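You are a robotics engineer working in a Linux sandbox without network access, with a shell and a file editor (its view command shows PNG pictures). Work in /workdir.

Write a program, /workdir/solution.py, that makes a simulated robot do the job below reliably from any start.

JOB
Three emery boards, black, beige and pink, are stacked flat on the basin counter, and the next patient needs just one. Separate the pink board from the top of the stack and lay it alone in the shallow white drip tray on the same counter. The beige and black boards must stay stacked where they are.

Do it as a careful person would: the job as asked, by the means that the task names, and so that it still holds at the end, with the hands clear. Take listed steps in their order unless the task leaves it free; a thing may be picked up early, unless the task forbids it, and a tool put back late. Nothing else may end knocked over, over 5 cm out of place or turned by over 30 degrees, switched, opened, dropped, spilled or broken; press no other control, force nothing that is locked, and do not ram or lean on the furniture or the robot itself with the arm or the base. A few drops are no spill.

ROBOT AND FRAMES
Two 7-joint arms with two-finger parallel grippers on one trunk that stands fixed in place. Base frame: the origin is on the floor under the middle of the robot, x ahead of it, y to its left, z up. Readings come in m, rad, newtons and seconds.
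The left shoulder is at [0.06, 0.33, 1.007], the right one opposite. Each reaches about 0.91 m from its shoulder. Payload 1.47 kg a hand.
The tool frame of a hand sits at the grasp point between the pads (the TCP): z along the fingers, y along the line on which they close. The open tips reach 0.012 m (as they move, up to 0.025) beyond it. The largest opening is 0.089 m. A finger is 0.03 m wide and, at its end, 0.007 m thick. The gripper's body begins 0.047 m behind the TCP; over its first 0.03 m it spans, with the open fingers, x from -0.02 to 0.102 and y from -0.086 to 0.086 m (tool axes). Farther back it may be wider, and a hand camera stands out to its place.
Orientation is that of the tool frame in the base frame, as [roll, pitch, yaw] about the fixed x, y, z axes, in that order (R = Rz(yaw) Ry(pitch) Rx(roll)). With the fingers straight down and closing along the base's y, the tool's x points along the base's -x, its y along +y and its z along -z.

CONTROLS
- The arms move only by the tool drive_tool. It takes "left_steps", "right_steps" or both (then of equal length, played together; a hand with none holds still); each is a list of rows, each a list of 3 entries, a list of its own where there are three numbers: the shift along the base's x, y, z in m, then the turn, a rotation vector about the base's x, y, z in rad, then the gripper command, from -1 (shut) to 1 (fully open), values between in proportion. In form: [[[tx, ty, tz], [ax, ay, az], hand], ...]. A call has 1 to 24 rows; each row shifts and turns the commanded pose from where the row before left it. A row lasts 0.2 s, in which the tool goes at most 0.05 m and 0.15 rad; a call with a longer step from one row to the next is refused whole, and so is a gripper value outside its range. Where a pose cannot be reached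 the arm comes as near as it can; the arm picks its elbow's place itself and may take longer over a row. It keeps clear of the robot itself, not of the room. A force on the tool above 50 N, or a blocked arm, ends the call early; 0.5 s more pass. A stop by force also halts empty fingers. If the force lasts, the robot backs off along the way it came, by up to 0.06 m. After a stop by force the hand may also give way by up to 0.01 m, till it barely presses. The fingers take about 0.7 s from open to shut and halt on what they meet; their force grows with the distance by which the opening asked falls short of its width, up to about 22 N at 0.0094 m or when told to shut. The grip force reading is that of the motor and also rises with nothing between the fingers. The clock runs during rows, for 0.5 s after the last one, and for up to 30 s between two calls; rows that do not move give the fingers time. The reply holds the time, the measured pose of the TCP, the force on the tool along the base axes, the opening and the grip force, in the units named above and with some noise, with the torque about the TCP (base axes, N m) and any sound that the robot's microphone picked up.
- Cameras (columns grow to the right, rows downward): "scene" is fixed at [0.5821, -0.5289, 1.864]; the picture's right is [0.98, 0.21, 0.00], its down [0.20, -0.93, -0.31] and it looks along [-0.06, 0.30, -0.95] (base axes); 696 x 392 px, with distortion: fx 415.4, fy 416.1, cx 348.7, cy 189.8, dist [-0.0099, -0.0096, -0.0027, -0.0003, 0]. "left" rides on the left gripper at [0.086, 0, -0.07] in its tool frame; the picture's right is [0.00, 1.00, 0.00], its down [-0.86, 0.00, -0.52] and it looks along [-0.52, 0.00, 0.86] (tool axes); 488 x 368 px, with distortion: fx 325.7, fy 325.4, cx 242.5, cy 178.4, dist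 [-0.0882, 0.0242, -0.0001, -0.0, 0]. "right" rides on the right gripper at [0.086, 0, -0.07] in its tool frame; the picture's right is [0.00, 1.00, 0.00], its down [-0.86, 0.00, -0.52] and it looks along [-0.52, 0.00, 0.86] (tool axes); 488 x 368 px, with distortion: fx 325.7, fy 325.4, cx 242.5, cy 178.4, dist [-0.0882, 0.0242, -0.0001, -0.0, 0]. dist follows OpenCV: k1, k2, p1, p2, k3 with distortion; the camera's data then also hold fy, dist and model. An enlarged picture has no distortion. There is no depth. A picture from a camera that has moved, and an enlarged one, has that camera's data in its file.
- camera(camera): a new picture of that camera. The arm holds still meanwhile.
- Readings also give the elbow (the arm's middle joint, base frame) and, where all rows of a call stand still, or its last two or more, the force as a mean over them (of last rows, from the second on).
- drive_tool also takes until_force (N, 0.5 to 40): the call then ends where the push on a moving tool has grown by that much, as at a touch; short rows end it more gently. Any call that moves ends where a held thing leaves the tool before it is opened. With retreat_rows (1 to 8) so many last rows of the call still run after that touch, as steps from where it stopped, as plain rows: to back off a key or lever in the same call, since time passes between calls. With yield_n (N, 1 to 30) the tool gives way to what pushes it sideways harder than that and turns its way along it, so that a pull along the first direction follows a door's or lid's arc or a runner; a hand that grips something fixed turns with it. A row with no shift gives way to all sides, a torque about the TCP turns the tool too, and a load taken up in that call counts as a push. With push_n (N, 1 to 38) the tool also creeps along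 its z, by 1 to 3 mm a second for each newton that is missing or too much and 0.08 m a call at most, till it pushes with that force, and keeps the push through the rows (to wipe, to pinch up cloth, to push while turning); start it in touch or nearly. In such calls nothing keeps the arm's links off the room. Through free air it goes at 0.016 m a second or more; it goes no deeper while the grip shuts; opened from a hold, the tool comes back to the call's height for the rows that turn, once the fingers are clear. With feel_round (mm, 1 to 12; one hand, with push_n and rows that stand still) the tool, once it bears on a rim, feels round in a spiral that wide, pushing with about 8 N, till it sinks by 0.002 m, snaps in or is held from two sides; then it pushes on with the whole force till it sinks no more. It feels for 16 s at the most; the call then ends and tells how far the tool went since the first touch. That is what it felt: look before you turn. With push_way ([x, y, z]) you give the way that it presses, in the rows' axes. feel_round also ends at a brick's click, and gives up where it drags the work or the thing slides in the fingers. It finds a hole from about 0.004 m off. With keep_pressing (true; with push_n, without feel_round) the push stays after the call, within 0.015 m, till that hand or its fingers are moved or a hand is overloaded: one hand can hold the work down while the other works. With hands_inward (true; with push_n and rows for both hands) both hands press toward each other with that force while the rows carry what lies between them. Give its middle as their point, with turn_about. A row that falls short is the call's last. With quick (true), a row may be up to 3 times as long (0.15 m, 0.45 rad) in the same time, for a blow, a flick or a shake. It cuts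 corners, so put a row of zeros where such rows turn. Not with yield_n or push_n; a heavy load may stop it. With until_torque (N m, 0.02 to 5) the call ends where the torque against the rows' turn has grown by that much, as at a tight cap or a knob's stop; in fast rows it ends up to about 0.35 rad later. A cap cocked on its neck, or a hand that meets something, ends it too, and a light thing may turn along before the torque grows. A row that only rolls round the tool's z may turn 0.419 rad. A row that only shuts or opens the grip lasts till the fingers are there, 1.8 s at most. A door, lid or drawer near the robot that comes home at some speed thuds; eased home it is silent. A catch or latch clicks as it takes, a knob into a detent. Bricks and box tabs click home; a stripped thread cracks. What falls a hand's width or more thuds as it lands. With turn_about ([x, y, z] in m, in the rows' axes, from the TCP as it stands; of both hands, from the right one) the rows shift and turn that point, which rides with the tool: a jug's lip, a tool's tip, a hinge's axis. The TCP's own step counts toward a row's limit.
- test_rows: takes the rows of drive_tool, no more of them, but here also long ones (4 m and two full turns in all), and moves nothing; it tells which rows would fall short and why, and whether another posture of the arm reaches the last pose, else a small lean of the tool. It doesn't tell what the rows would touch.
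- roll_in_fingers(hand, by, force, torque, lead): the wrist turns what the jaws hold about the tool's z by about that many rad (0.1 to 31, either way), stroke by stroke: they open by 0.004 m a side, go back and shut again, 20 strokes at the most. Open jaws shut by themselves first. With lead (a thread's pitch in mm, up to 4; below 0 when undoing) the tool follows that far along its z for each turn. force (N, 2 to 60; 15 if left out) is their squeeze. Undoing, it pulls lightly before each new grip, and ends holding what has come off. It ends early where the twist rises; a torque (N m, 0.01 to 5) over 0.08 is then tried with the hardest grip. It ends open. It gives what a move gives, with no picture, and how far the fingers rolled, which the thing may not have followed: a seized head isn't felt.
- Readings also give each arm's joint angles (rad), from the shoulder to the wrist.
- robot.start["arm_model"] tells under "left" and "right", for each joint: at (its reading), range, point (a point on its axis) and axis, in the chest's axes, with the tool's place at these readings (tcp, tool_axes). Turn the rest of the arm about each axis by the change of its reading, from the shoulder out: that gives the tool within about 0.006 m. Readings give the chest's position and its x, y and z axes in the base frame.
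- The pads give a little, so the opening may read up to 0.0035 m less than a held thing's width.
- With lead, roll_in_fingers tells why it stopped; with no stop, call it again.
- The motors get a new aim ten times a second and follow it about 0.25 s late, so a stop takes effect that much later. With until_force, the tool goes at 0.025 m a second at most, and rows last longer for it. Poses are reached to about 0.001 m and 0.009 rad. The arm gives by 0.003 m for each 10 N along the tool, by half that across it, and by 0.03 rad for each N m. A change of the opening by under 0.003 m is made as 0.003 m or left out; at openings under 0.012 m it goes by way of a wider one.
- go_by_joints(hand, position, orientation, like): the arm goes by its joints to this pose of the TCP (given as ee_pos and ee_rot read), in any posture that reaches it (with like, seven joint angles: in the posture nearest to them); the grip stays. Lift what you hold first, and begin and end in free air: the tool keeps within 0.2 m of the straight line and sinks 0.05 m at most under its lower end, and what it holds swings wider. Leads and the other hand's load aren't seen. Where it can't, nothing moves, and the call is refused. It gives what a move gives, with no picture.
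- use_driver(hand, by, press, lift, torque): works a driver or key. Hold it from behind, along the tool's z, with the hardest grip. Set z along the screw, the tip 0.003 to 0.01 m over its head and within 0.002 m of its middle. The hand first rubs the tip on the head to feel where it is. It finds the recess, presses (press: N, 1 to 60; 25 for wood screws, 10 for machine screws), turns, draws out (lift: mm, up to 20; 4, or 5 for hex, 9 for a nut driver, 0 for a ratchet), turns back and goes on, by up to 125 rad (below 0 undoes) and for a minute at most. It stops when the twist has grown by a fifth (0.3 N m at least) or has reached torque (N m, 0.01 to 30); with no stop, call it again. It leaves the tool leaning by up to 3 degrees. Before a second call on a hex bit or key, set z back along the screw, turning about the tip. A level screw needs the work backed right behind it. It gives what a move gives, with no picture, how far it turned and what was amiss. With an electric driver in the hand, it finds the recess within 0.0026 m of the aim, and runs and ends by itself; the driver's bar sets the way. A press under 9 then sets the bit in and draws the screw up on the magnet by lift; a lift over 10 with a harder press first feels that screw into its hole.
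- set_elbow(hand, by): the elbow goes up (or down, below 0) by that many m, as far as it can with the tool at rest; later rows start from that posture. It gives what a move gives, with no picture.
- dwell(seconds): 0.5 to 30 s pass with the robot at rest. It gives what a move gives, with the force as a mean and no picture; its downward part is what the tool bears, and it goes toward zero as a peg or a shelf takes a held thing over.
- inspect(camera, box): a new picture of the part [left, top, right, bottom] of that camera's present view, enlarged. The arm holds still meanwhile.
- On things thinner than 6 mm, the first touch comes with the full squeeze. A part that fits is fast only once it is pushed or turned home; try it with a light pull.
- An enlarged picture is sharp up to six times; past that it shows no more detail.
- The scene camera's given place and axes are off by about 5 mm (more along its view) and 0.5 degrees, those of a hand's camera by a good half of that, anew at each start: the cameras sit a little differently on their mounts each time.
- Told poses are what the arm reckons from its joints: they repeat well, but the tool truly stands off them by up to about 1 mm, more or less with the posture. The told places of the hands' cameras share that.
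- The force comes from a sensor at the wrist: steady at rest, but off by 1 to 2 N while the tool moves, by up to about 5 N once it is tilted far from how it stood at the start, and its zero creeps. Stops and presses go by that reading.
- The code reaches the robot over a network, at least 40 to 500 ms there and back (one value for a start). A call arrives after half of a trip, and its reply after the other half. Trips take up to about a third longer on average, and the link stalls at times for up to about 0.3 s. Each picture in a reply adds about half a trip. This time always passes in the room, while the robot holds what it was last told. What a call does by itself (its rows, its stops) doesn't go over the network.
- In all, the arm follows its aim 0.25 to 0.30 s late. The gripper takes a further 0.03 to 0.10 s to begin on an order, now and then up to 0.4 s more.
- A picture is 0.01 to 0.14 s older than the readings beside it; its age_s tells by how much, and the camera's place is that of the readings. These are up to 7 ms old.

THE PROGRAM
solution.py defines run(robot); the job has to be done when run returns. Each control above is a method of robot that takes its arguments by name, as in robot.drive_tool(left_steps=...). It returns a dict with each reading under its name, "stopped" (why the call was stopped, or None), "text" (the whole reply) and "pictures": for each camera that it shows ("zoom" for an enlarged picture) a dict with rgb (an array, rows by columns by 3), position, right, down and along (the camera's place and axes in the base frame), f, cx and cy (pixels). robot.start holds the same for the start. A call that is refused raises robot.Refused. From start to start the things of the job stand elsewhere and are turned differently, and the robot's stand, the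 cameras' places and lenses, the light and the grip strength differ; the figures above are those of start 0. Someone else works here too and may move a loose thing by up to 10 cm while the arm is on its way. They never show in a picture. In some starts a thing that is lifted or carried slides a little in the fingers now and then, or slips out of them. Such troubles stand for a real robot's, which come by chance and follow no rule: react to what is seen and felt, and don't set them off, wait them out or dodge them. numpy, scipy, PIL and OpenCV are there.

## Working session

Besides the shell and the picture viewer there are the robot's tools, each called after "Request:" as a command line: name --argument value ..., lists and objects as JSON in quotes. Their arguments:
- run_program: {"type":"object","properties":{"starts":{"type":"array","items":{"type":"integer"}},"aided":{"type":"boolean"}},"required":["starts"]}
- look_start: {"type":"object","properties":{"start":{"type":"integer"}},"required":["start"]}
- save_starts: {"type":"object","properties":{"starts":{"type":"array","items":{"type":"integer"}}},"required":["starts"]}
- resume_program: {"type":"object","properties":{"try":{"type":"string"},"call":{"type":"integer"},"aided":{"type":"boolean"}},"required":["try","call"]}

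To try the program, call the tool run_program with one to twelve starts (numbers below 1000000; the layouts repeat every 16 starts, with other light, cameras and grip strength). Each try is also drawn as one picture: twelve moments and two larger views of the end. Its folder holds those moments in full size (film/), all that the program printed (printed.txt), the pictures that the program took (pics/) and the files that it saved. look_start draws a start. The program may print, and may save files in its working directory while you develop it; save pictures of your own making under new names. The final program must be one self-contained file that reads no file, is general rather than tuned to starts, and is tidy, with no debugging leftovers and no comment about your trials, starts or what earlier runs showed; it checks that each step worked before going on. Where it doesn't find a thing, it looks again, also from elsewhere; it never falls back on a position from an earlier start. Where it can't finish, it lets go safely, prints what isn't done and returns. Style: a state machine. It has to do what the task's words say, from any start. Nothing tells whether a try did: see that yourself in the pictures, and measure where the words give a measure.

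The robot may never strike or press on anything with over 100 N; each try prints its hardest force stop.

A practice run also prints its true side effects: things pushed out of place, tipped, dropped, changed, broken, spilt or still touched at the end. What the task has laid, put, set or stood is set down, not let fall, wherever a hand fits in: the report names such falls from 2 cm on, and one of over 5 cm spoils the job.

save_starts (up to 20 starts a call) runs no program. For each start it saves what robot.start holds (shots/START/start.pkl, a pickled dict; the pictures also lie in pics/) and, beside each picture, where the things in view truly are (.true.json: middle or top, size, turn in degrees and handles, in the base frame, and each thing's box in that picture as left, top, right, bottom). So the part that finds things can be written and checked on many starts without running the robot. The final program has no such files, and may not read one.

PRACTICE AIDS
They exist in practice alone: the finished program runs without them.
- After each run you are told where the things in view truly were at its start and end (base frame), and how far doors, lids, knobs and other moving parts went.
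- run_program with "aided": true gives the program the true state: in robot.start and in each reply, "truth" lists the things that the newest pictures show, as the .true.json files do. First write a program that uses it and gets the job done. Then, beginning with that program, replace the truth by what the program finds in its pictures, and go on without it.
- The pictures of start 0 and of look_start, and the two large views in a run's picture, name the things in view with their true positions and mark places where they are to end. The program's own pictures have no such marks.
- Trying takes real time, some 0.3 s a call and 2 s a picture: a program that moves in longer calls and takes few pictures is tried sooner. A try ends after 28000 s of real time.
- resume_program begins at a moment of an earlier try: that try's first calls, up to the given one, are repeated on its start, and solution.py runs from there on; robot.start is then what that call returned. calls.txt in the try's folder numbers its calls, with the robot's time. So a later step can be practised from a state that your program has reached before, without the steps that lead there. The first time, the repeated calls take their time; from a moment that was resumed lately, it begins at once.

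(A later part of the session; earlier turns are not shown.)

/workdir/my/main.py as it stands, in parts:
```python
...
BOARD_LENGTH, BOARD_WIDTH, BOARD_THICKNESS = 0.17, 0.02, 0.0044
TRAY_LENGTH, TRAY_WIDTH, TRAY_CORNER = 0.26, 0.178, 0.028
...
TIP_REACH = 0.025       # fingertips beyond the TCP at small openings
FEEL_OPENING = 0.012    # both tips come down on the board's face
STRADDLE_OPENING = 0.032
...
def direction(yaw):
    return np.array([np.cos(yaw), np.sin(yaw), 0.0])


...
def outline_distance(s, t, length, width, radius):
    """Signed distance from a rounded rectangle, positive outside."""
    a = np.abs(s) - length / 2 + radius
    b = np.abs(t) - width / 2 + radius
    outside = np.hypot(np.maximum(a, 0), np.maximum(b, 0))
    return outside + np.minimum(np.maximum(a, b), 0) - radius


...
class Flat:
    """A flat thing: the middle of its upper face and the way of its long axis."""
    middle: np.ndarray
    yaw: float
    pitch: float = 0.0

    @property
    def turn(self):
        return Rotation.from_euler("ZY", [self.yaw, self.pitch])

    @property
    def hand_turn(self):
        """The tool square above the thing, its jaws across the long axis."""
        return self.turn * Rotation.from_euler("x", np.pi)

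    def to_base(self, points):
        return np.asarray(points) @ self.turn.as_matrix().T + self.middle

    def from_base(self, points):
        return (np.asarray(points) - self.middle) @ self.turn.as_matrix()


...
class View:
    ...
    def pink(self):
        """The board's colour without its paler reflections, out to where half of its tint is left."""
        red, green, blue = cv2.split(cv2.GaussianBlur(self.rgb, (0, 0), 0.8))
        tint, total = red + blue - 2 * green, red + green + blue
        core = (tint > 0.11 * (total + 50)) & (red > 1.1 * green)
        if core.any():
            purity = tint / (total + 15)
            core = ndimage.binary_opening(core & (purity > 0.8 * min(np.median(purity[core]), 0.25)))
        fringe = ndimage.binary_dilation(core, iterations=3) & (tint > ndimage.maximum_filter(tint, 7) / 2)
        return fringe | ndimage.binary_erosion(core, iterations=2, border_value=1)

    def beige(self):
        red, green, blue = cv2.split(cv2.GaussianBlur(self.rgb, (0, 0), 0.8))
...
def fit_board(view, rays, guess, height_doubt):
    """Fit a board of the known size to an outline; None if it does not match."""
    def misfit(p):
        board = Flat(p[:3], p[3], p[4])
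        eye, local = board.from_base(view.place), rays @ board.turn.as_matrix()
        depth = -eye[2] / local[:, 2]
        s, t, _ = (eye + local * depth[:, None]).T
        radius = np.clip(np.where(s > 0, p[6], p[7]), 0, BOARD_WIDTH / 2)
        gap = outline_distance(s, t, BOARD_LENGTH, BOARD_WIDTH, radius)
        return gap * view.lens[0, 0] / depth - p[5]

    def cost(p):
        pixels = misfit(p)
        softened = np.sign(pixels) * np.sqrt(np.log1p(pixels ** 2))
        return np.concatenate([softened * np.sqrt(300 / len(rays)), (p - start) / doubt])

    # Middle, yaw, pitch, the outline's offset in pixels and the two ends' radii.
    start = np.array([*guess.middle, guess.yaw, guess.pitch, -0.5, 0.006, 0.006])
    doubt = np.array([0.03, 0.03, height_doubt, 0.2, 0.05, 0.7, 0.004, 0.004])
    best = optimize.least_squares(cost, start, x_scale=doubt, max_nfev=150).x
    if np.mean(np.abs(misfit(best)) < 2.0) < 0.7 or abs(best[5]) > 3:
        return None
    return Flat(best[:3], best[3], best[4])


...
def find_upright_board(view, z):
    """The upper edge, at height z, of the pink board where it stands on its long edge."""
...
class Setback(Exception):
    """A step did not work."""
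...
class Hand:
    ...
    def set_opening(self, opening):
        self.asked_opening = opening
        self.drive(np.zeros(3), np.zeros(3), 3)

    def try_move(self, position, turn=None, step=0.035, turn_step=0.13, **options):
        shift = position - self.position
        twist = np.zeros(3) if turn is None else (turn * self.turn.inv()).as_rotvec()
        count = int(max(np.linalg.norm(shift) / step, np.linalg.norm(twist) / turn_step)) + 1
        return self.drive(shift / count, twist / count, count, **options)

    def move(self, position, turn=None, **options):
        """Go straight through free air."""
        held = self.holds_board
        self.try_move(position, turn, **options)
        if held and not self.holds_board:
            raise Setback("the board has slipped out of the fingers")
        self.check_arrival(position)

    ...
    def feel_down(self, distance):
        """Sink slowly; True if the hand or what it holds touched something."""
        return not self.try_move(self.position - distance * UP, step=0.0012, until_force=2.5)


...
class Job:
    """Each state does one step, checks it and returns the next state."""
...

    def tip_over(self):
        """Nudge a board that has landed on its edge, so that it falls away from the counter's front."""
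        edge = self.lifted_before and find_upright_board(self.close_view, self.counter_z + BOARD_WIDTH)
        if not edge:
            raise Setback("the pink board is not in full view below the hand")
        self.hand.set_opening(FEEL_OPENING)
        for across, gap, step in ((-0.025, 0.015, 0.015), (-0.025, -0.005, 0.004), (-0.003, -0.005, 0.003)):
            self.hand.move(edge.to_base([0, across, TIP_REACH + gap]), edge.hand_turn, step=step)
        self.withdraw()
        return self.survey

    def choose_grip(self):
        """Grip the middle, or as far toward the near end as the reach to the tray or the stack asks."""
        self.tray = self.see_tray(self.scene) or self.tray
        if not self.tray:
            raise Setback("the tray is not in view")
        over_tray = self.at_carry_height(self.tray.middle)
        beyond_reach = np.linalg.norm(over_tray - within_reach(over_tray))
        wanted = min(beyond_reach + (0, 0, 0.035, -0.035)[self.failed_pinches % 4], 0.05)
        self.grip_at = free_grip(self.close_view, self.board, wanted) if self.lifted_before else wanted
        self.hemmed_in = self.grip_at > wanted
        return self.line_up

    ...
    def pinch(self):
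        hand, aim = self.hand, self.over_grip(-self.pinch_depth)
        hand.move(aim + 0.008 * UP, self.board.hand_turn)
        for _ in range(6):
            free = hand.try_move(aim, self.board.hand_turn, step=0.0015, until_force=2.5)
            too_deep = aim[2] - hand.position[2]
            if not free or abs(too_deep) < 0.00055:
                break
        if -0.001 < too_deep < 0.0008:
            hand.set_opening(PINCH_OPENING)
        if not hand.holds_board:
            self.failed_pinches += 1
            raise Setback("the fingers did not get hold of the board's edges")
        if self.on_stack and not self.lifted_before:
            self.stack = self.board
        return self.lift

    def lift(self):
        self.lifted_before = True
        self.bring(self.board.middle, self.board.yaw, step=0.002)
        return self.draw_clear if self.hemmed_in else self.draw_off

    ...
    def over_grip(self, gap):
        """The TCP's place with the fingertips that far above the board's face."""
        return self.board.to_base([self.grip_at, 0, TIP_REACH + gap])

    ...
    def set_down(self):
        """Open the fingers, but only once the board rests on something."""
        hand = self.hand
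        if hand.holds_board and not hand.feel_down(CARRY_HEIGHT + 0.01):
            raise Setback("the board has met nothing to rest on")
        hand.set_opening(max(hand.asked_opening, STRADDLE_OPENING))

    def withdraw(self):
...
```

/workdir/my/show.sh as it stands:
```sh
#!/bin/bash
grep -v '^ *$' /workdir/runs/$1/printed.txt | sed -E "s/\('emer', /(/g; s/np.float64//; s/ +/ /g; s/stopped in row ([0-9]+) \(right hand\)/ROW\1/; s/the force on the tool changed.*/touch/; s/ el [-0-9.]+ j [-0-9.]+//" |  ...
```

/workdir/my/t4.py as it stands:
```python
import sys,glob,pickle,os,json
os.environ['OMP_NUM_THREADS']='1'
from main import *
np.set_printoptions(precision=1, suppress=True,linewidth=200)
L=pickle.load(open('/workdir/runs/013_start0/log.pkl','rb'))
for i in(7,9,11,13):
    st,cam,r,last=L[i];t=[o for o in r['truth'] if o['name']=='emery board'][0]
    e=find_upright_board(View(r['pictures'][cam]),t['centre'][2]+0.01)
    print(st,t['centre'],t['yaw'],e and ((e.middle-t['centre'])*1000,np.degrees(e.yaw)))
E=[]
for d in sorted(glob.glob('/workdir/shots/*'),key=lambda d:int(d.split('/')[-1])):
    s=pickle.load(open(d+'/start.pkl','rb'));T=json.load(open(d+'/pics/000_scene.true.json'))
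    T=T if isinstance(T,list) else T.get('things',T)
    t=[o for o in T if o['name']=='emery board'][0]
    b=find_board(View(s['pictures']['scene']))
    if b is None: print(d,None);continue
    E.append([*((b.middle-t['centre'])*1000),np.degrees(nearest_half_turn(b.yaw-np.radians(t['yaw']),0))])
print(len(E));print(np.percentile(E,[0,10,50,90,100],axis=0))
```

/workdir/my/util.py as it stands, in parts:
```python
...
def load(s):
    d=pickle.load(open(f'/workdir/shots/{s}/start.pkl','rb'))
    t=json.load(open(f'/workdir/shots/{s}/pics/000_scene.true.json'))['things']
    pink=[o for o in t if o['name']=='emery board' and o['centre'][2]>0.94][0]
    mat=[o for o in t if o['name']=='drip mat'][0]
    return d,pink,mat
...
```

View /workdir/my/refl.png

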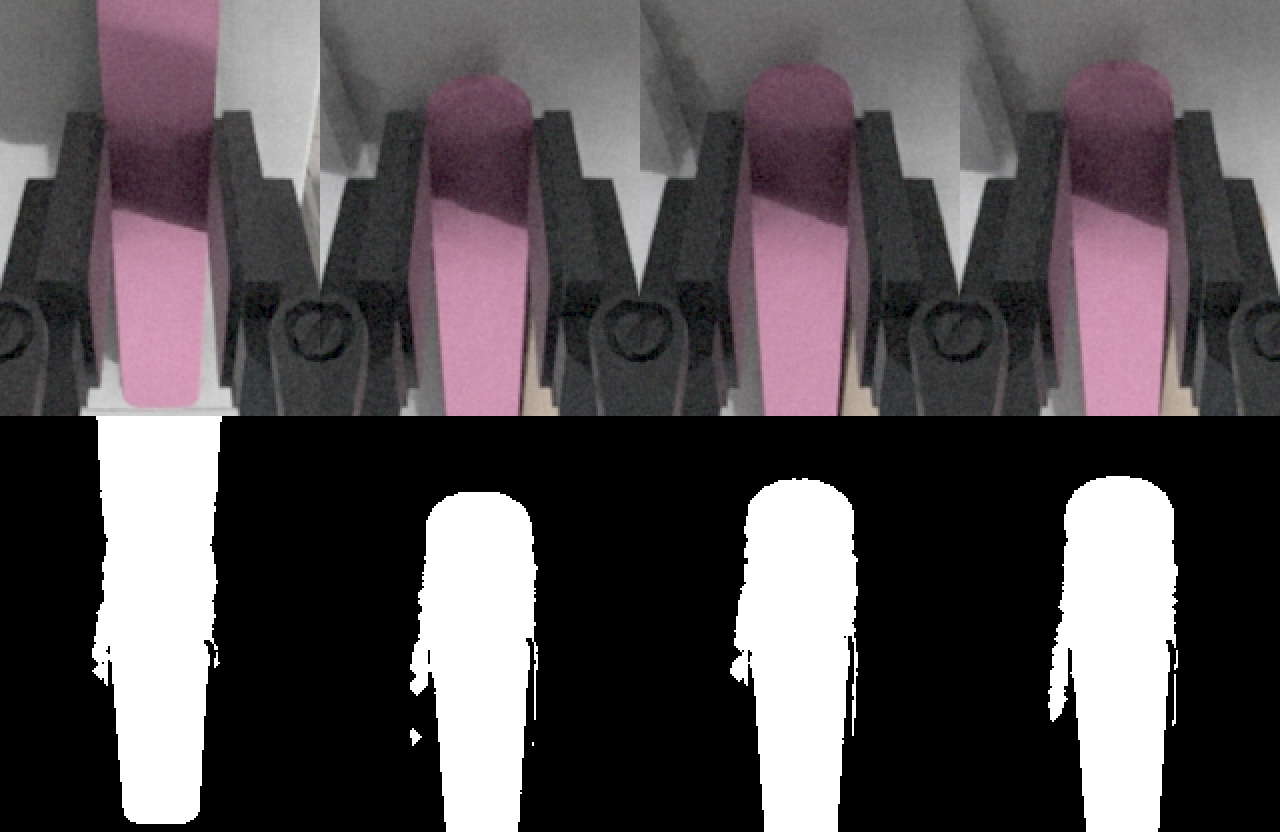

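```bash
cd /workdir/my && python - <<'E'
s=open('main.py').read()
s=s.replace("""            core = ndimage.binary_opening(core & (purity > 0.8 * min(np.median(purity[core]), 0.25)))
        fringe = ndimage.binary_dilation(core, iterations=3) & (tint > ndimage.maximum_filter(tint, 7) / 2)
        return fringe | ndimage.binary_erosion(core, iterations=2, border_value=1)
""","""            core = ndimage.binary_opening(core & (purity > 0.8 * min(np.median(purity[core]), 0.25)))
        fringe = ndimage.binary_dilation(core, iterations=2) & (tint > ndimage.maximum_filter(tint, 7) / 2)
        inner = ndimage.binary_erosion(core, iterations=2, border_value=1)
        return ndimage.binary_opening(inner | fringe, np.ones((3, 3)))
""")
open('main.py','w').write(s)
E
python cmp.py 008 009 010 011 012 013 014 015; python - <<'E'
import pickle,numpy as np
np.set_printoptions(precision=2, suppress=True,linewidth=200)
R=pickle.load(open('/workdir/my/cmp.pkl','rb'))
for r in R:
    a=r[-1]
    if a[2,6]<0.85: print(r[:4],a[0],a[2])
E
python cmp2.py 008 009 010 012 013 014 015 | grep -v 013_start0; python t4.py
```

```text
422
old
[[ -6.8   -3.72 -11.61  -0.86  -5.02  -1.6    0.72]
 [ -3.71  -3.35  -7.4   -0.74  -1.4   -0.54   0.8 ]
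 [ -3.02  -2.5   -5.81  -0.49  -0.49  -0.37   0.87]
 [  0.12  -0.25  -2.12  -0.1    0.28   0.04   0.99]
 [  3.59   2.31   1.8    0.4    1.65   0.39   1.  ]
 [  6.83   3.37   2.72   0.73   4.12   0.9    1.  ]
 [ 10.63   3.91   3.41   1.15   6.93   2.15   1.  ]]
none
[[ -8.04  -3.74 -12.74  -0.87  -5.07  -1.67   0.56]
 [ -3.79  -3.36  -7.7   -0.74  -1.29  -0.47   0.71]
 [ -3.17  -2.51  -5.91  -0.5   -0.38  -0.29   0.76]
 [ -0.29  -0.23  -2.2   -0.1    0.36   0.02   0.96]
 [  3.42   2.29   2.09   0.38   2.06   0.43   1.  ]
 [  4.35   3.35   2.86   0.65   5.78   0.88   1.  ]
 [  8.41   3.89   3.45   1.26   7.99   2.27   1.  ]]
adapt
[[-7.12 -3.79 -8.13 -0.81 -5.32 -2.5   0.79]
 [-3.55 -3.44 -6.4  -0.71 -2.68 -1.37  0.88]
 [-2.95 -2.6  -4.95 -0.45 -0.88 -0.64  0.93]
 [ 0.04 -0.3  -2.94 -0.06 -0.02 -0.39  0.99]
 [ 3.4   2.1   0.81  0.33  0.66 -0.09  1.  ]
 [ 4.15  3.2   3.02  0.66  1.39  0.11  1.  ]
 [ 8.33  3.59  4.27  0.92  1.6   0.2   1.  ]]
('015_start0', 26, 'lift', 2) [-0.09  0.43  1.01  0.78  0.83  0.12  0.9 ] [ 0.81  0.56 -1.5   0.22 -1.3  -0.3   0.79]
scene0 42
old 0
[[-16.05 -14.34 -29.41  -0.61  -0.85]
 [-11.73  -8.59 -24.86  -0.51  -0.84]
 [ -0.84  -0.75 -18.51  -0.05  -0.21]
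 [ 13.3    4.71  -0.35   0.44   0.84]
 [ 18.88  11.3    0.57   0.47   0.98]]
new 0
[[-12.78 -14.27 -22.2   -0.7   -0.34]
 [ -8.81  -9.21 -12.4   -0.37  -0.3 ]
 [ -0.3   -1.01  -7.11  -0.03  -0.1 ]
 [ 14.03   5.17   2.76   0.38   0.18]
 [ 19.07  11.43   2.98   0.51   0.23]]
scene 111
old 9
[[-12.06 -12.34  -2.23  -1.16  -5.21]
 [ -6.63  -5.87  -1.22  -0.59  -3.14]
 [ -1.72   3.46  -0.55   0.17  -0.1 ]
 [  7.32   7.05   0.07   0.78   1.84]
 [ 15.04  17.03   0.84   1.57   4.25]]
new 8
[[-11.59 -12.79  -2.48  -0.81  -3.05]
 [ -6.52  -5.8   -1.06  -0.42  -2.29]
 [ -1.97   3.64  -0.43   0.12   0.09]
 [  7.92   6.37   0.31   0.69   1.31]
 [ 14.74  17.34   0.91   1.06   2.72]]
right 244
old 18
[[-11.94  -3.46 -29.72  -0.56  -4.13]
 [ -5.32  -1.94 -13.42  -0.37  -1.24]
 [ -0.52   0.14  -3.47  -0.02  -0.14]
 [  3.96   2.86   2.48   0.5    3.55]
 [ 11.21   4.61   8.14   2.82   8.24]]
new 17
[[ -6.79  -3.92 -17.39  -0.69  -4.91]
 [ -3.54  -2.2   -8.59  -0.43  -1.88]
 [ -0.16  -0.3   -2.79  -0.04  -0.05]
 [  3.64   2.39   2.84   0.43   1.51]
 [  8.72   4.09   9.32   2.3    3.6 ]]
('014_start2', 12, 'right', 0) [nan nan nan nan nan] [-4.26 -0.85 -9.69 -0.55  1.4 ]
survey [0.583, -0.191, 0.94] -90.0 (array([-3.1, -6.4, 10. ]), np.float64(-89.87882293015718))
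approach [0.583, -0.191, 0.94] -90.0 (array([ 1.8, -3.8, 10. ]), np.float64(-89.71312138438223))
survey [0.583, -0.191, 0.94] -90.0 (array([-2.9, -6.7, 10. ]), np.float64(-89.78610552847387))
approach [0.583, -0.191, 0.94] -90.0 (array([ 1.9, -3.6, 10. ]), np.float64(-89.8302170187235))
56
[[-14.3 -19.  -19.4  -0.7]
 [ -9.   -9.7 -17.1  -0.4]
 [ -2.1  -0.6  -4.9   0. ]
 [  5.7   8.4   2.7   0.4]
 [ 11.8  18.6   6.6   0.5]]
```

```bash
cd /workdir/my && sed -i 's/< 2.0) < 0.7 or/< 2.0) < 0.6 or/' main.py && cat > inj3.py <<'E'
_mr=Job.make_room
def make_room(self):
    self.lifted_before=True;self.counter_z=0.9303;self.stack=Flat(np.array([0.5607,-0.1586,0.9433]),np.radians(-90.3))
    return self.survey
Job.make_room=make_room
E
cat main.py dev_tail.py inj3.py > ../solution.py
```

```text
(no output)
```

Request:
resume_program --try "013_start0" --call 28 --aided true

```text
start 0: the program ran to its end; ended at 852 s after 459 calls; force stops 0; side effects: none; picture: runs/016_start0/film.png
truly, at the start (base frame, m): emery board middle [0.56, -0.16, 0.941], turned -90.0 degrees; drip mat top [0.626, -0.445, 0.934], turned 8.0 degrees; drip tray middle [0.626, -0.445, 0.934], turned 8.0 degrees; emery board middle [0.56, -0.13, 0.932], turned -90.0 degrees; emery board middle [0.56, -0.145, 0.937], turned -90.0 degrees
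truly, at the end (base frame, m): emery board middle [0.593, -0.191, 0.932], turned -90.0 degrees; drip mat top [0.626, -0.445, 0.934], turned 8.0 degrees; emery board middle [0.56, -0.145, 0.937], turned -90.0 degrees; pot autoclave start button middle [0.615, 0.367, 0.97], slid to -0.0 (shut 0.0, open 0.003); emery board middle [0.56, -0.13, 0.932], turned -90.0 degrees; air pump power switch middle [0.703, 0.159, 0.992], turned to -10.0 degrees (shut -10.0, open 10.0); drip tray middle [0.626, -0.445, 0.934], turned 8.0 degrees
truly, parts that move: pot autoclave start button slides from 0 (shut) to 3 (open) mm: -0 at the start, -0 to -0 on the way, -0 at the end; air pump power switch turns from -10 (shut) to 10 (open) degrees: -10 at the start, -10 to -10 on the way, -10 at the end; cold tap turns from 0 (shut) to 120 (open) degrees: 0 at the start, 0 to 0 on the way, 0 at the end; hot tap turns from 0 (shut) to 120 (open) degrees: 0 at the start, 0 to 0 on the way, 0 at the end; towel dispenser cover turns from 0 (shut) to 92 (open) degrees: -0 at the start, -0 to -0 on the way, -0 at the end
8   -0.3  -90. ] F [0.2, -0.2, -1.3] o 0.0325 0.0 el -0.191 j 1.335 
459 give_up JOINTS 852.0 [0.2998, -0.2799, 1.1903] [-179.7    0.2 -120. ] F [0.0, -0.2, -0.6] o 0.0325 0.1 el -0.1691 j [-0.86 -0.86  0.46  1.94  0.38  1.98  1.7 ] 
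Not done: the pink board was not seen to lie in the drip tray.
.
```

```bash
cd /workdir/my && grep -E '^[a-z_]+:' ../runs/016_start0/printed.txt | uniq -c; ./show.sh 016_start0 130 | sed -n '1,260p' | grep -vE 'recover|find_tray|room_in|approach|survey [0-9]|cover|line_up [0-9]|jaw|find_board'| cut -c1-125 | grep -vE 'feel_height [0-9].*[0-9] $' | head -70; ls ../runs/016_start0/pics | head -30 | tr '\n' ' '
```

```text
     16 pinch: the fingers did not get hold of the board's edges
1 survey PIC scene [([0.583, -0.191, 0.94], -90.0, 90), ([0.56, -0.145, 0.937], -90.0, 0), ([0.56, -0.13, 0.932], -90.0, 0), 
5 tip_over 55.1 [0.5805, -0.2277, 1.0987] [-179.9 0. -89.7] F [0.1, -0.3, 0.4] o 0.0123 0.1 
6 tip_over 57.6 [0.5599, -0.195, 0.9907] [-179.9 0. -89.7] F [0.0, -0.3, 0.2] o 0.0123 0.0 
7 tip_over 59.7 [0.5602, -0.1942, 0.97] [-180. -0.1 -90.2] F [0.0, -0.4, 0.4] o 0.0123 0.0 
8 tip_over 62.2 [0.582, -0.1949, 0.9702] [179.9 -0.1 -89.8] F [-0.1, -0.4, 0.3] o 0.0123 0.1 
9 tip_over 63.8 [0.5817, -0.1948, 0.9855] [179.9 -0.1 -89.8] F [0.2, -0.2, -0.3] o 0.0123 0.0 
10 tip_over 65.6 [0.582, -0.1955, 1.0803] [179.9 -0.1 -89.8] F [0.1, -0.4, 0.3] o 0.0123 0.1 
11 tip_over JOINTS 68.0 [0.2998, -0.2803, 1.1898] [-179.8 -0.1 -119.8] F [-0.2, -0.5, 0.3] o 0.0123 0.1 el -0.1702 j [-0.86 -
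12 survey PIC scene [([0.595, -0.191, 0.932], -89.0, 180), ([0.56, -0.145, 0.937], -90.0, 0), ([0.56, -0.13, 0.932], -90.0, 0
20 line_up PIC right [([0.595, -0.191, 0.932], -89.0, 180), ([0.56, -0.145, 0.937], -90.0, 0), ([0.56, -0.13, 0.932], -90.0, 
 track_board F([ 0.5954 -0.1899 0.9317] y-89.5 p0.7)
23 feel_height 91.5 [0.596, -0.2442, 0.9593] [179.9 -0.1 -89.5] F [0.1, -0.5, 0.7] o 0.0115 0.1 ROW14: touch
26 feel_height PIC right [([0.594, -0.191, 0.932], -89.0, 180), ([0.56, -0.145, 0.937], -90.0, 0), ([0.56, -0.13, 0.932], -90
 track_board F([ 0.5952 -0.1909 0.9318] y-89.4 p0.6)
29 feel_height 102.1 [0.5964, -0.2454, 0.9593] [179.9 -0.1 -89.5] F [-0.2, -0.4, 0.6] o 0.0115 0.1 ROW16: touch
32 feel_height PIC right [([0.594, -0.191, 0.932], -89.0, 180), ([0.56, -0.145, 0.937], -90.0, 0), ([0.56, -0.13, 0.932], -90
 track_board F([ 0.595 -0.1915 0.9324] y-89.4 p0.5)
33 pinch 106.8 [0.5955, -0.2456, 0.9651] [-179.9 0. -89.5] F [0.8, -0.2, 2.1] o 0.0319 0.1 
34 pinch 108.2 [0.5956, -0.2457, 0.965] [-179.8 0.2 -89.4] F [-0.1, -0.7, 0.4] o 0.0316 0.0 ROW3: touch
pinch: the fingers did not get hold of the board's edges
40 survey PIC scene [([0.594, -0.191, 0.932], -89.0, 180), ([0.56, -0.145, 0.937], -90.0, 0), ([0.56, -0.13, 0.932], -90.0, 0
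48 line_up PIC right [([0.594, -0.191, 0.932], -89.0, 180), ([0.56, -0.145, 0.937], -90.0, 0), ([0.56, -0.13, 0.932], -90.0, 
 track_board F([ 0.5946 -0.191 0.9315] y-89.5 p0.6)
51 feel_height 139.8 [0.5954, -0.246, 0.9596] [-180. -0.2 -89.5] F [-0.2, -0.7, 0.7] o 0.012 0.0 ROW13: touch
54 feel_height PIC right [([0.594, -0.191, 0.932], -89.0, 180), ([0.56, -0.145, 0.937], -90.0, 0), ([0.56, -0.13, 0.932], -90
 track_board F([ 0.5942 -0.1909 0.9318] y-89.4 p0.4)
57 feel_height 150.4 [0.5951, -0.2459, 0.9595] [-180. -0.2 -89.5] F [0.2, -0.7, 0.5] o 0.012 0.0 ROW16: touch
60 feel_height PIC right [([0.594, -0.191, 0.932], -89.0, 180), ([0.56, -0.145, 0.937], -90.0, 0), ([0.56, -0.13, 0.932], -90
 track_board F([ 0.5944 -0.1915 0.9325] y-89.5 p0.8)
61 pinch 155.1 [0.5939, -0.2471, 0.9635] [180. -0.2 -89.5] F [0.1, -0.7, 0.2] o 0.0249 0.1 
62 pinch 156.4 [0.5947, -0.247, 0.9637] [180. -0.2 -89.5] F [-1.1, -0.6, 0.5] o 0.0249 0.0 ROW3: touch
pinch: the fingers did not get hold of the board's edges
68 survey PIC scene [([0.594, -0.191, 0.932], -89.0, 180), ([0.56, -0.145, 0.937], -90.0, 0), ([0.56, -0.13, 0.932], -90.0, 0
76 line_up PIC right [([0.594, -0.191, 0.932], -89.0, 180), ([0.56, -0.145, 0.937], -90.0, 0), ([0.56, -0.13, 0.932], -90.0, 
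 track_board F([ 0.5946 -0.1906 0.9309] y-89.5 p0.2)
79 feel_height 188.7 [0.5959, -0.2435, 0.9594] [-179.9 0. -89.3] F [0.3, -0.8, 0.5] o 0.012 0.0 ROW13: touch
82 feel_height PIC right [([0.594, -0.191, 0.932], -89.0, 180), ([0.56, -0.145, 0.937], -90.0, 0), ([0.56, -0.13, 0.932], -90
 track_board F([ 0.5944 -0.1907 0.9317] y-89.5 p0.5)
85 feel_height 199.3 [0.5957, -0.2439, 0.9596] [-180. 0. -89.3] F [0.2, -0.7, 0.8] o 0.012 0.2 ROW15: touch
88 feel_height PIC right [([0.594, -0.191, 0.932], -89.0, 180), ([0.56, -0.145, 0.937], -90.0, 0), ([0.56, -0.13, 0.932], -90
 track_board F([ 0.5945 -0.192 0.9328] y-89.4 p0.4)
89 pinch 204.0 [0.5945, -0.245, 0.9649] [-179.9 0. -89.3] F [0.6, -0.6, 1.1] o 0.0319 0.8 
90 pinch 205.4 [0.5944, -0.245, 0.9649] [180. 0. -89.3] F [-0.3, -0.7, 0.7] o 0.0316 0.0 ROW3: touch
pinch: the fingers did not get hold of the board's edges
96 survey PIC scene [([0.594, -0.191, 0.932], -89.0, 180), ([0.56, -0.145, 0.937], -90.0, 0), ([0.56, -0.13, 0.932], -90.0, 0
104 line_up PIC right [([0.594, -0.191, 0.932], -89.0, 180), ([0.56, -0.145, 0.937], -90.0, 0), ([0.56, -0.13, 0.932], -90.0,
 track_board F([ 0.5946 -0.1911 0.9314] y-89.5 p0.3)
107 feel_height 237.3 [0.5961, -0.245, 0.9595] [179.9 -0.1 -89.3] F [-0.4, -0.7, 0.4] o 0.012 0.0 ROW13: touch
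110 feel_height PIC right [([0.594, -0.191, 0.932], -89.0, 180), ([0.56, -0.145, 0.937], -90.0, 0), ([0.56, -0.13, 0.932], -9
 track_board F([ 0.5944 -0.1904 0.9315] y-89.4 p1.1)
113 feel_height 248.2 [0.5955, -0.2445, 0.9596] [179.9 -0.1 -89.3] F [0.1, -0.5, 0.1] o 0.012 0.1 ROW17: touch
116 feel_height PIC right [([0.594, -0.191, 0.932], -89.0, 180), ([0.56, -0.145, 0.937], -90.0, 0), ([0.56, -0.13, 0.932], -9
 track_board F([ 0.594 -0.1915 0.9326] y-89.5 p0.7)
117 pinch 252.8 [0.5941, -0.2456, 0.9643] [179.9 -0.1 -89.6] F [-0.3, -0.9, 0.1] o 0.0249 0.0 
118 pinch 254.1 [0.5944, -0.2456, 0.9642] [179.9 -0.1 -89.6] F [-0.3, -0.9, 0.4] o 0.0249 0.1 ROW3: touch
pinch: the fingers did not get hold of the board's edges
124 survey PIC scene [([0.594, -0.191, 0.932], -89.0, 180), ([0.56, -0.145, 0.937], -90.0, 0), ([0.56, -0.13, 0.932], -90.0, 
132 line_up PIC right [([0.594, -0.191, 0.932], -89.0, 180), ([0.56, -0.145, 0.937], -90.0, 0), ([0.56, -0.13, 0.932], -90.0,
 track_board F([ 0.5944 -0.1905 0.9312] y-89.5 p0.6)
135 feel_height 286.3 [0.5949, -0.2468, 0.9594] [-180. 0. -89.8] F [0.0, -0.8, 0.5] o 0.012 0.0 ROW13: touch
138 feel_height PIC right [([0.594, -0.191, 0.932], -89.0, 180), ([0.56, -0.145, 0.937], -90.0, 0), ([0.56, -0.13, 0.932], -9
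 track_board F([ 0.5945 -0.1904 0.9317] y-89.5 p0.9)
141 feel_height 296.8 [0.5952, -0.2461, 0.9595] [180. 0. -89.3] F [0.4, -0.5, 0.3] o 0.012 0.2 ROW16: touch
144 feel_height PIC right [([0.594, -0.191, 0.932], -89.0, 180), ([0.56, -0.145, 0.937], -90.0, 0), ([0.56, -0.13, 0.932], -9
 track_board F([ 0.5943 -0.1918 0.9323] y-89.7 p0.3)
145 pinch 301.5 [0.5949, -0.2469, 0.9647] [-179.9 0.1 -89.7] F [-0.5, 0.0, 2.9] o 0.0316 0.1 
146 pinch 302.9 [0.5951, -0.2471, 0.9648] [-179.9 0.1 -89.8] F [0.5, -0.3, 1.4] o 0.0319 0.1 ROW3: touch
pinch: the fingers did not get hold of the board's edges
152 survey PIC scene [([0.594, -0.191, 0.932], -89.0, 180), ([0.56, -0.145, 0.937], -90.0, 0), ([0.56, -0.13, 0.932], -90.0, 
160 line_up PIC right [([0.594, -0.191, 0.932], -89.0, 180), ([0.56, -0.145, 0.937], -90.0, 0), ([0.56, -0.13, 0.932], -90.0,
037_scene.json 037_scene.png 041_right.json 041_right.png 051_scene.json 051_scene.png 055_right.json 055_right.png 057_right.json 057_right.png 061_right.json 061_right.png 069_right.json 069_right.png 077_right.json 077_right.png 087_scene.json 087_scene.png 091_right.json 091_right.png 093_right.json 093_right.png 097_right.json 097_right.png 104_right.json 104_right.png 111_right.json 111_right.png 120_scene.json 120_scene.png 
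```

```bash
cd /workdir/my && python - <<'E'
from PIL import Image
import numpy as np
d='/workdir/runs/016_start0/pics/'
a=[np.array(Image.open(d+n).convert('RGB')) for n in('057_right.png','077_right.png')]
b=np.array(Image.open(d+'051_scene.png').convert('RGB').crop((250,60,494,244)).resize((488,368),Image.BICUBIC))
Image.fromarray(np.hstack(a+[b])).save('refl.png')
E
```

```text
(no output)
```

View /workdir/my/refl.png

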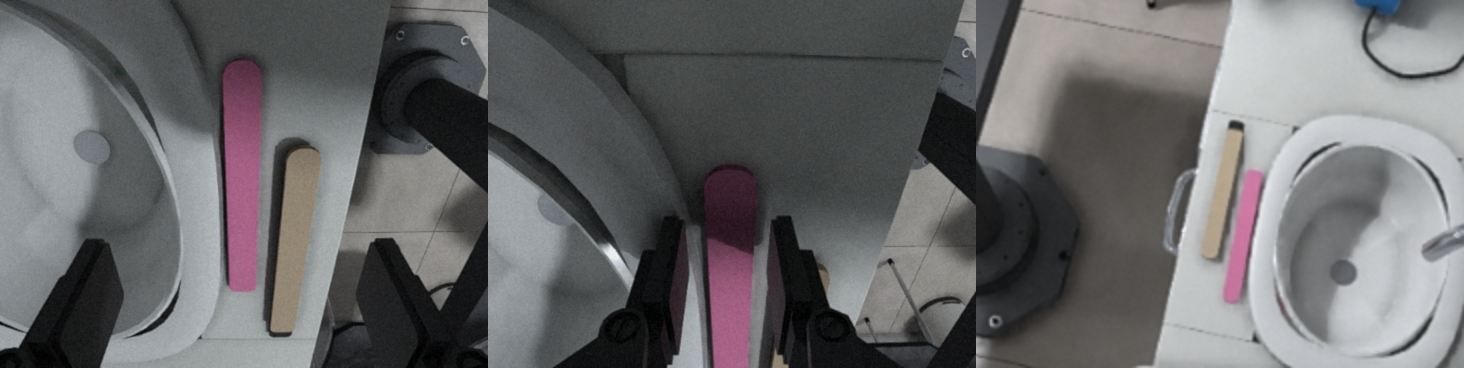

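```bash
cd /workdir/my && python - <<'E'
s=open('main.py').read()
s=s.replace('''            self.failed_pinches += 1
            raise Setback("the fingers did not get hold of the board's edges")
''','''            self.failed_pinches += 1
            if not free and self.board.middle[2] < self.counter_z + 1.5 * BOARD_THICKNESS:
                return self.drag_on
            raise Setback("the fingers did not get hold of the board's edges")
''')
s=s.replace('''    def lift(self):
''','''    def drag_on(self):
        """Slide a board that lies on the counter by its face, to a place with more room beside it."""
        hand = self.hand
        s, t, _ = self.tray.from_base(self.board.to_base([BOARD_LENGTH / 2, 0, 0]))
        way = np.clip(outline_distance(s, t, TRAY_LENGTH, TRAY_WIDTH, TRAY_CORNER) - 0.008, 0, 0.04)
        hand.move(self.over_grip(0.016), step=0.005)
        hand.set_opening(FEEL_OPENING)
        if hand.feel_down(0.028):
            hand.try_move(hand.position + way * direction(self.board.yaw), step=0.004, push_n=3)
        raise Setback("the fingers found no room beside the board")

    def lift(self):
''')
open('main.py','w').write(s)
E
cat main.py dev_tail.py inj3.py > ../solution.py
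```

```text
(no output)
```

Request:
resume_program --try "013_start0" --call 28 --aided true

```text
start 0: the program ran to its end; ended at 442 s after 216 calls; force stops 1, the hardest at 61 N; side effects: none; picture: runs/017_start0/film.png
truly, at the start (base frame, m): emery board middle [0.56, -0.16, 0.941], turned -90.0 degrees; drip mat top [0.626, -0.445, 0.934], turned 8.0 degrees; drip tray middle [0.626, -0.445, 0.934], turned 8.0 degrees; emery board middle [0.56, -0.13, 0.932], turned -90.0 degrees; emery board middle [0.56, -0.145, 0.937], turned -90.0 degrees
truly, at the end (base frame, m): emery board middle [0.625, -0.446, 0.936], turned -172.0 degrees; drip mat top [0.626, -0.445, 0.934], turned 8.0 degrees; emery board middle [0.56, -0.145, 0.937], turned -90.0 degrees; pot autoclave start button middle [0.615, 0.367, 0.97], slid to -0.0 (shut 0.0, open 0.003); emery board middle [0.56, -0.13, 0.932], turned -90.0 degrees; air pump power switch middle [0.703, 0.159, 0.992], turned to -10.0 degrees (shut -10.0, open 10.0); drip tray middle [0.626, -0.445, 0.934], turned 8.0 degrees
truly, parts that move: pot autoclave start button slides from 0 (shut) to 3 (open) mm: -0 at the start, -0 to -0 on the way, -0 at the end; air pump power switch turns from -10 (shut) to 10 (open) degrees: -10 at the start, -10 to -10 on the way, -10 at the end; cold tap turns from 0 (shut) to 120 (open) degrees: 0 at the start, 0 to 0 on the way, 0 at the end; hot tap turns from 0 (shut) to 120 (open) degrees: 0 at the start, 0 to 0 on the way, 0 at the end; towel dispenser cover turns from 0 (shut) to 92 (open) degrees: -0 at the start, -0 to -0 on the way, -0 at the end
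.9374] y-172.1 p-1.8)
      find_tray (F([ 0.6251 -0.4464  0.9383] y8.0 p0.0), np.float64(0.9722550900037776))
      room_in_tray 0.03402234254620835
      cover 0.8050647534541403
      cover 0.004668217808932287
Done: the pink board lies alone in the drip tray, the other two are still stacked.
.
```

```bash
cd /workdir/my && ./show.sh 017_start0 190 | grep -E '^[a-z_]+:|drag_on|pinch|survey PIC|lift|draw_|ROW[0-9]+: [^t]|ROW[0-9]+: the' | sed -E 's/\(\[0.56, -0.145.*//' | head -90
```

```text
1 survey PIC scene [([0.583, -0.191, 0.94], -90.0, 90), 
12 survey PIC scene [([0.593, -0.191, 0.932], -90.0, 180), 
33 pinch 106.8 [0.5937, -0.2474, 0.9645] [-179.9 0.1 -89.9] F [-0.3, -0.9, 1.1] o 0.0316 0.1 
34 pinch 108.2 [0.5936, -0.2474, 0.9645] [-179.9 0.2 -89.9] F [-0.5, -0.7, 0.8] o 0.0316 0.0 ROW3: touch
35 drag_on 109.6 [0.594, -0.2472, 0.9758] [-179.8 0.1 -89.9] F [-0.2, -0.6, 0.1] o 0.0319 0.1 
36 drag_on 111.2 [0.5939, -0.2472, 0.9756] [-179.9 0.1 -89.9] F [-0.1, -0.5, 0.1] o 0.0115 0.0 
37 drag_on 115.2 [0.5937, -0.247, 0.9597] [-179.9 0.1 -89.9] F [-0.2, -0.3, 0.3] o 0.012 0.0 ROW16: touch
38 drag_on 118.0 [0.5935, -0.2871, 0.9593] [-179.9 0.2 -89.9] F [0.1, 0.4, 3.3] o 0.0115 0.1 
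drag_on: the fingers found no room beside the board
44 survey PIC scene [([0.593, -0.202, 0.932], -90.0, 180), 
65 pinch 165.5 [0.593, -0.2464, 0.9642] [-179.9 0. -90.2] F [0.2, -0.4, 0.2] o 0.0252 0.0 
66 pinch 167.3 [0.5925, -0.2464, 0.9617] [-180. 0. -90.2] F [-1.1, -0.2, 0.2] o 0.0252 0.0 ROW5: touch
67 drag_on 168.7 [0.5933, -0.2467, 0.9756] [-179.9 0. -90.2] F [-0.1, -0.8, -0.1] o 0.0255 0.1 
68 drag_on 170.3 [0.5934, -0.2471, 0.9758] [-179.9 0. -90.2] F [0.0, -0.7, 0.1] o 0.0123 0.1 
69 drag_on 174.2 [0.5942, -0.2472, 0.9594] [-179.9 0. -90.2] F [0.3, -0.5, 0.4] o 0.0123 0.1 ROW15: touch
70 drag_on 177.2 [0.5937, -0.2869, 0.9595] [-180. 0. -90.] F [0.1, 0.6, 3.4] o 0.0123 0.1 
drag_on: the fingers found no room beside the board
76 survey PIC scene [([0.592, -0.226, 0.932], -90.0, 180), 
97 pinch 224.4 [0.5921, -0.2608, 0.9644] [-179.8 -0.2 -89.6] F [0.3, -0.6, -0.6] o 0.0319 0.1 
98 pinch 225.9 [0.5918, -0.2611, 0.9633] [180. 0.3 -89.6] F [-0.1, -0.7, 0.1] o 0.0316 0.1 ROW3: touch
99 drag_on 227.3 [0.5927, -0.2607, 0.9754] [-179.9 0.3 -89.6] F [0.0, -0.6, -0.2] o 0.0319 0.0 
100 drag_on 229.0 [0.5926, -0.2606, 0.9752] [-179.9 0.3 -89.6] F [0.0, -0.7, -0.3] o 0.012 0.1 
101 drag_on 233.1 [0.5926, -0.2607, 0.9597] [180. 0.2 -89.6] F [-0.1, -0.3, 1.0] o 0.012 0.1 ROW17: touch
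102 drag_on 236.2 [0.5923, -0.3005, 0.9596] [180. 0.2 -89.7] F [0.1, -1.1, 1.1] o 0.012 0.0 
drag_on: the fingers found no room beside the board
108 survey PIC scene [([0.591, -0.236, 0.932], -89.0, 180), 
129 pinch 284.0 [0.5911, -0.2471, 0.965] [-180. 0.1 -89.9] F [0.1, -0.3, 0.0] o 0.0249 0.0 
130 pinch 286.4 [0.5913, -0.2464, 0.9573] [-180. 0.1 -89.9] F [-0.2, -0.6, 0.7] o 0.0249 0.0 ROW7: touch
131 drag_on 288.1 [0.5911, -0.2463, 0.9758] [-180. 0.1 -89.9] F [0.0, -0.4, -0.2] o 0.0249 0.0 
132 drag_on 289.6 [0.5911, -0.2465, 0.9756] [-180. 0.1 -89.9] F [0.1, -0.3, -0.2] o 0.012 0.0 
133 drag_on 293.6 [0.5913, -0.2467, 0.9595] [-180. 0.1 -89.9] F [-0.3, -0.6, 0.8] o 0.012 0.3 ROW16: touch
134 drag_on 296.3 [0.5905, -0.2795, 0.9596] [-180. 0.1 -89.9] F [-0.2, 0.3, 1.8] o 0.012 0.4 
drag_on: the fingers found no room beside the board
140 survey PIC scene [([0.59, -0.246, 0.932], -90.0, 180), 
161 pinch 344.5 [0.5901, -0.2473, 0.9645] [-180. 0. -90.] F [0.2, -0.2, -0.3] o 0.0325 0.0 
162 pinch 346.1 [0.5895, -0.2483, 0.9618] [-180. -0.1 -90. ] F [-0.8, -0.5, 0.1] o 0.0325 0.0 ROW4: touch
163 drag_on 347.5 [0.5904, -0.2472, 0.9759] [-180. 0. -89.9] F [0.5, -0.4, 0.1] o 0.0325 0.1 
164 drag_on 349.3 [0.5904, -0.2473, 0.9756] [-180. 0. -90.] F [0.5, -0.3, 0.0] o 0.0123 0.1 
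165 drag_on 353.2 [0.5909, -0.2477, 0.9594] [-180. 0. -90.] F [-0.2, -0.4, 0.3] o 0.0123 0.0 ROW16: touch
166 drag_on 355.3 [0.5905, -0.2688, 0.9593] [-180. 0. -90.] F [0.3, 0.6, 2.9] o 0.0123 0.1 
drag_on: the fingers found no room beside the board
170 recover 361.3 [0.5881, -0.2699, 0.9649] [177.7 -1.4 -90.5] F [-0.2, -1.1, -0.5] o 0.0353 0.0 ROW3: the force on the tool passed its limit at 61 N (the readings are from
recover: ROW3: the force on the tool passed its limit at 61 N (the readings are from after the stop); the commanded pose is now the measured one
176 survey PIC scene [([0.59, -0.251, 0.932], -90.0, 180), 
197 pinch 409.1 [0.5904, -0.249, 0.9639] [-180. 0.2 -89.9] F [-0.1, -0.5, 0.0] o 0.0249 0.1 
198 pinch 411.1 [0.5904, -0.2491, 0.9567] [-179.9 -0.2 -90.4] F [0.0, -0.2, -0.3] o 0.0249 0.0 
199 pinch 412.4 [0.5905, -0.2492, 0.9567] [179.7 -0.4 -89.9] F [-0.3, -0.4, 0.4] o 0.0249 0.0 ROW1: touch
200 pinch 414.6 [0.5906, -0.2491, 0.9567] [179.7 -0.4 -90.4] F [0.0, -0.3, 0.0] o 0.0199 22.0 
201 lift 417.2 [0.59, -0.2491, 0.9723] [-179.9 0.3 -89.9] F [-0.2, -0.4, -0.4] o 0.0199 21.7 
202 lift PIC right [([0.59, -0.251, 0.948], -90.0, 179), 
203 draw_off PIC scene [([0.59, -0.251, 0.948], -90.0, 179), 
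204 draw_off 422.4 [0.5901, -0.4051, 0.9726] [-179.8 -0.2 -89.9] F [0.1, 0.0, 0.2] o 0.0199 22.1 
205 draw_off PIC right [([0.589, -0.407, 0.948], -90.0, 179), ('drip', [0.626, -0.445, 0.934], 8.0, 0), 
206 draw_off PIC scene [([0.589, -0.407, 0.948], -90.0, 179), ('drip', [0.626, -0.445, 0.934], 8.0, 0), 
216 survey PIC scene [([0.625, -0.446, 0.936], -172.0, 180), 
```

```bash
cd /workdir/my && python - <<'E'
s=open('main.py').read()
s=s.replace('''            if not free and self.board.middle[2] < self.counter_z + 1.5 * BOARD_THICKNESS:
                return self.drag_on
''','')
s=s[:s.index("    def drag_on(self):")]+s[s.index("    def lift(self):"):]
old=s[s.index("    def tip_over(self):"):s.index("    def choose_grip(self):")]
new='''    def tip_over(self):
        """Nudge a board that has landed on its edge toward the stack, away from basin and counter's edge."""
        edge = self.stack and find_upright_board(self.close_view, self.counter_z + BOARD_WIDTH)
        if not edge:
            raise Setback("the pink board is not in full view below the hand")
        hand, side = self.hand, np.sign(self.stack.from_base(edge.middle)[1])
        hand.set_opening(FEEL_OPENING)
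        hand.move(edge.to_base([0, side * 0.025, TIP_REACH + 0.015]), edge.hand_turn, step=0.015)
        for across in (0.025, 0.003):
            hand.try_move(edge.to_base([0, side * across, TIP_REACH - 0.005]), step=0.002, until_force=2.5)
        raise Setback("the pink board stood on its edge")

'''
s=s.replace(old,new)
s=s.replace('''        hand.set_opening(max(hand.asked_opening, STRADDLE_OPENING))
''','''        if hand.squeezes:
            hand.set_opening(hand.opening + 0.007)
''')
s=s.replace('''    @property
    def holds_board(self):
        return abs(self.opening - BOARD_WIDTH) < 0.003 and self.reading[f"{self.side}_finger_force"] > 5
''','''    @property
    def squeezes(self):
        return self.reading[f"{self.side}_finger_force"] > 5

    @property
    def holds_board(self):
        return self.squeezes and abs(self.opening - BOARD_WIDTH) < 0.003
''')
s=s.replace('"""Open the fingers, but only once the board rests on something."""','"""Open the fingers a little, but only once the board rests on something."""')
open('main.py','w').write(s)
E
cat main.py dev_tail.py inj3.py > ../solution.py; grep -hE '^[0-9]+ (lift|draw_off|carry|lay) [0-9]' ../runs/0{09,10,12,15}*/printed.txt | sed -E 's/.* o ([0-9.]+) ([0-9.]+) .*/\1 \2/' | awk '$1>0.017&&$1<0.023{print int($2)}' | sort -n | uniq -c
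```

```text
(no output)
```

Request:
resume_program --try "013_start0" --call 28 --aided true

```text
start 0: the program ran to its end; ended at 200 s after 85 calls; force stops 0; side effects: none; picture: runs/018_start0/film.png
truly, at the start (base frame, m): emery board middle [0.56, -0.16, 0.941], turned -90.0 degrees; drip mat top [0.626, -0.445, 0.934], turned 8.0 degrees; drip tray middle [0.626, -0.445, 0.934], turned 8.0 degrees; emery board middle [0.56, -0.13, 0.932], turned -90.0 degrees; emery board middle [0.56, -0.145, 0.937], turned -90.0 degrees
truly, at the end (base frame, m): emery board middle [0.625, -0.448, 0.936], turned -172.0 degrees; drip mat top [0.626, -0.445, 0.934], turned 8.0 degrees; emery board middle [0.559, -0.145, 0.937], turned -90.0 degrees; pot autoclave start button middle [0.615, 0.367, 0.97], slid to -0.0 (shut 0.0, open 0.003); emery board middle [0.56, -0.13, 0.932], turned -90.0 degrees; air pump power switch middle [0.703, 0.159, 0.992], turned to -10.0 degrees (shut -10.0, open 10.0); drip tray middle [0.626, -0.445, 0.934], turned 8.0 degrees
truly, parts that move: pot autoclave start button slides from 0 (shut) to 3 (open) mm: -0 at the start, -0 to -0 on the way, -0 at the end; air pump power switch turns from -10 (shut) to 10 (open) degrees: -10 at the start, -10 to -10 on the way, -10 at the end; cold tap turns from 0 (shut) to 120 (open) degrees: 0 at the start, 0 to 0 on the way, 0 at the end; hot tap turns from 0 (shut) to 120 (open) degrees: 0 at the start, 0 to 0 on the way, 0 at the end; towel dispenser cover turns from 0 (shut) to 92 (open) degrees: -0 at the start, -0 to -0 on the way, -0 at the end
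.9374] y-171.8 p-2.5)
      find_tray (F([ 0.6242 -0.446   0.9383] y8.0 p0.0), np.float64(0.978519578599601))
      room_in_tray 0.03234296561708294
      cover 0.8040974610815468
      cover 0.0035583857551503856
Done: the pink board lies alone in the drip tray, the other two are still stacked.
.
```

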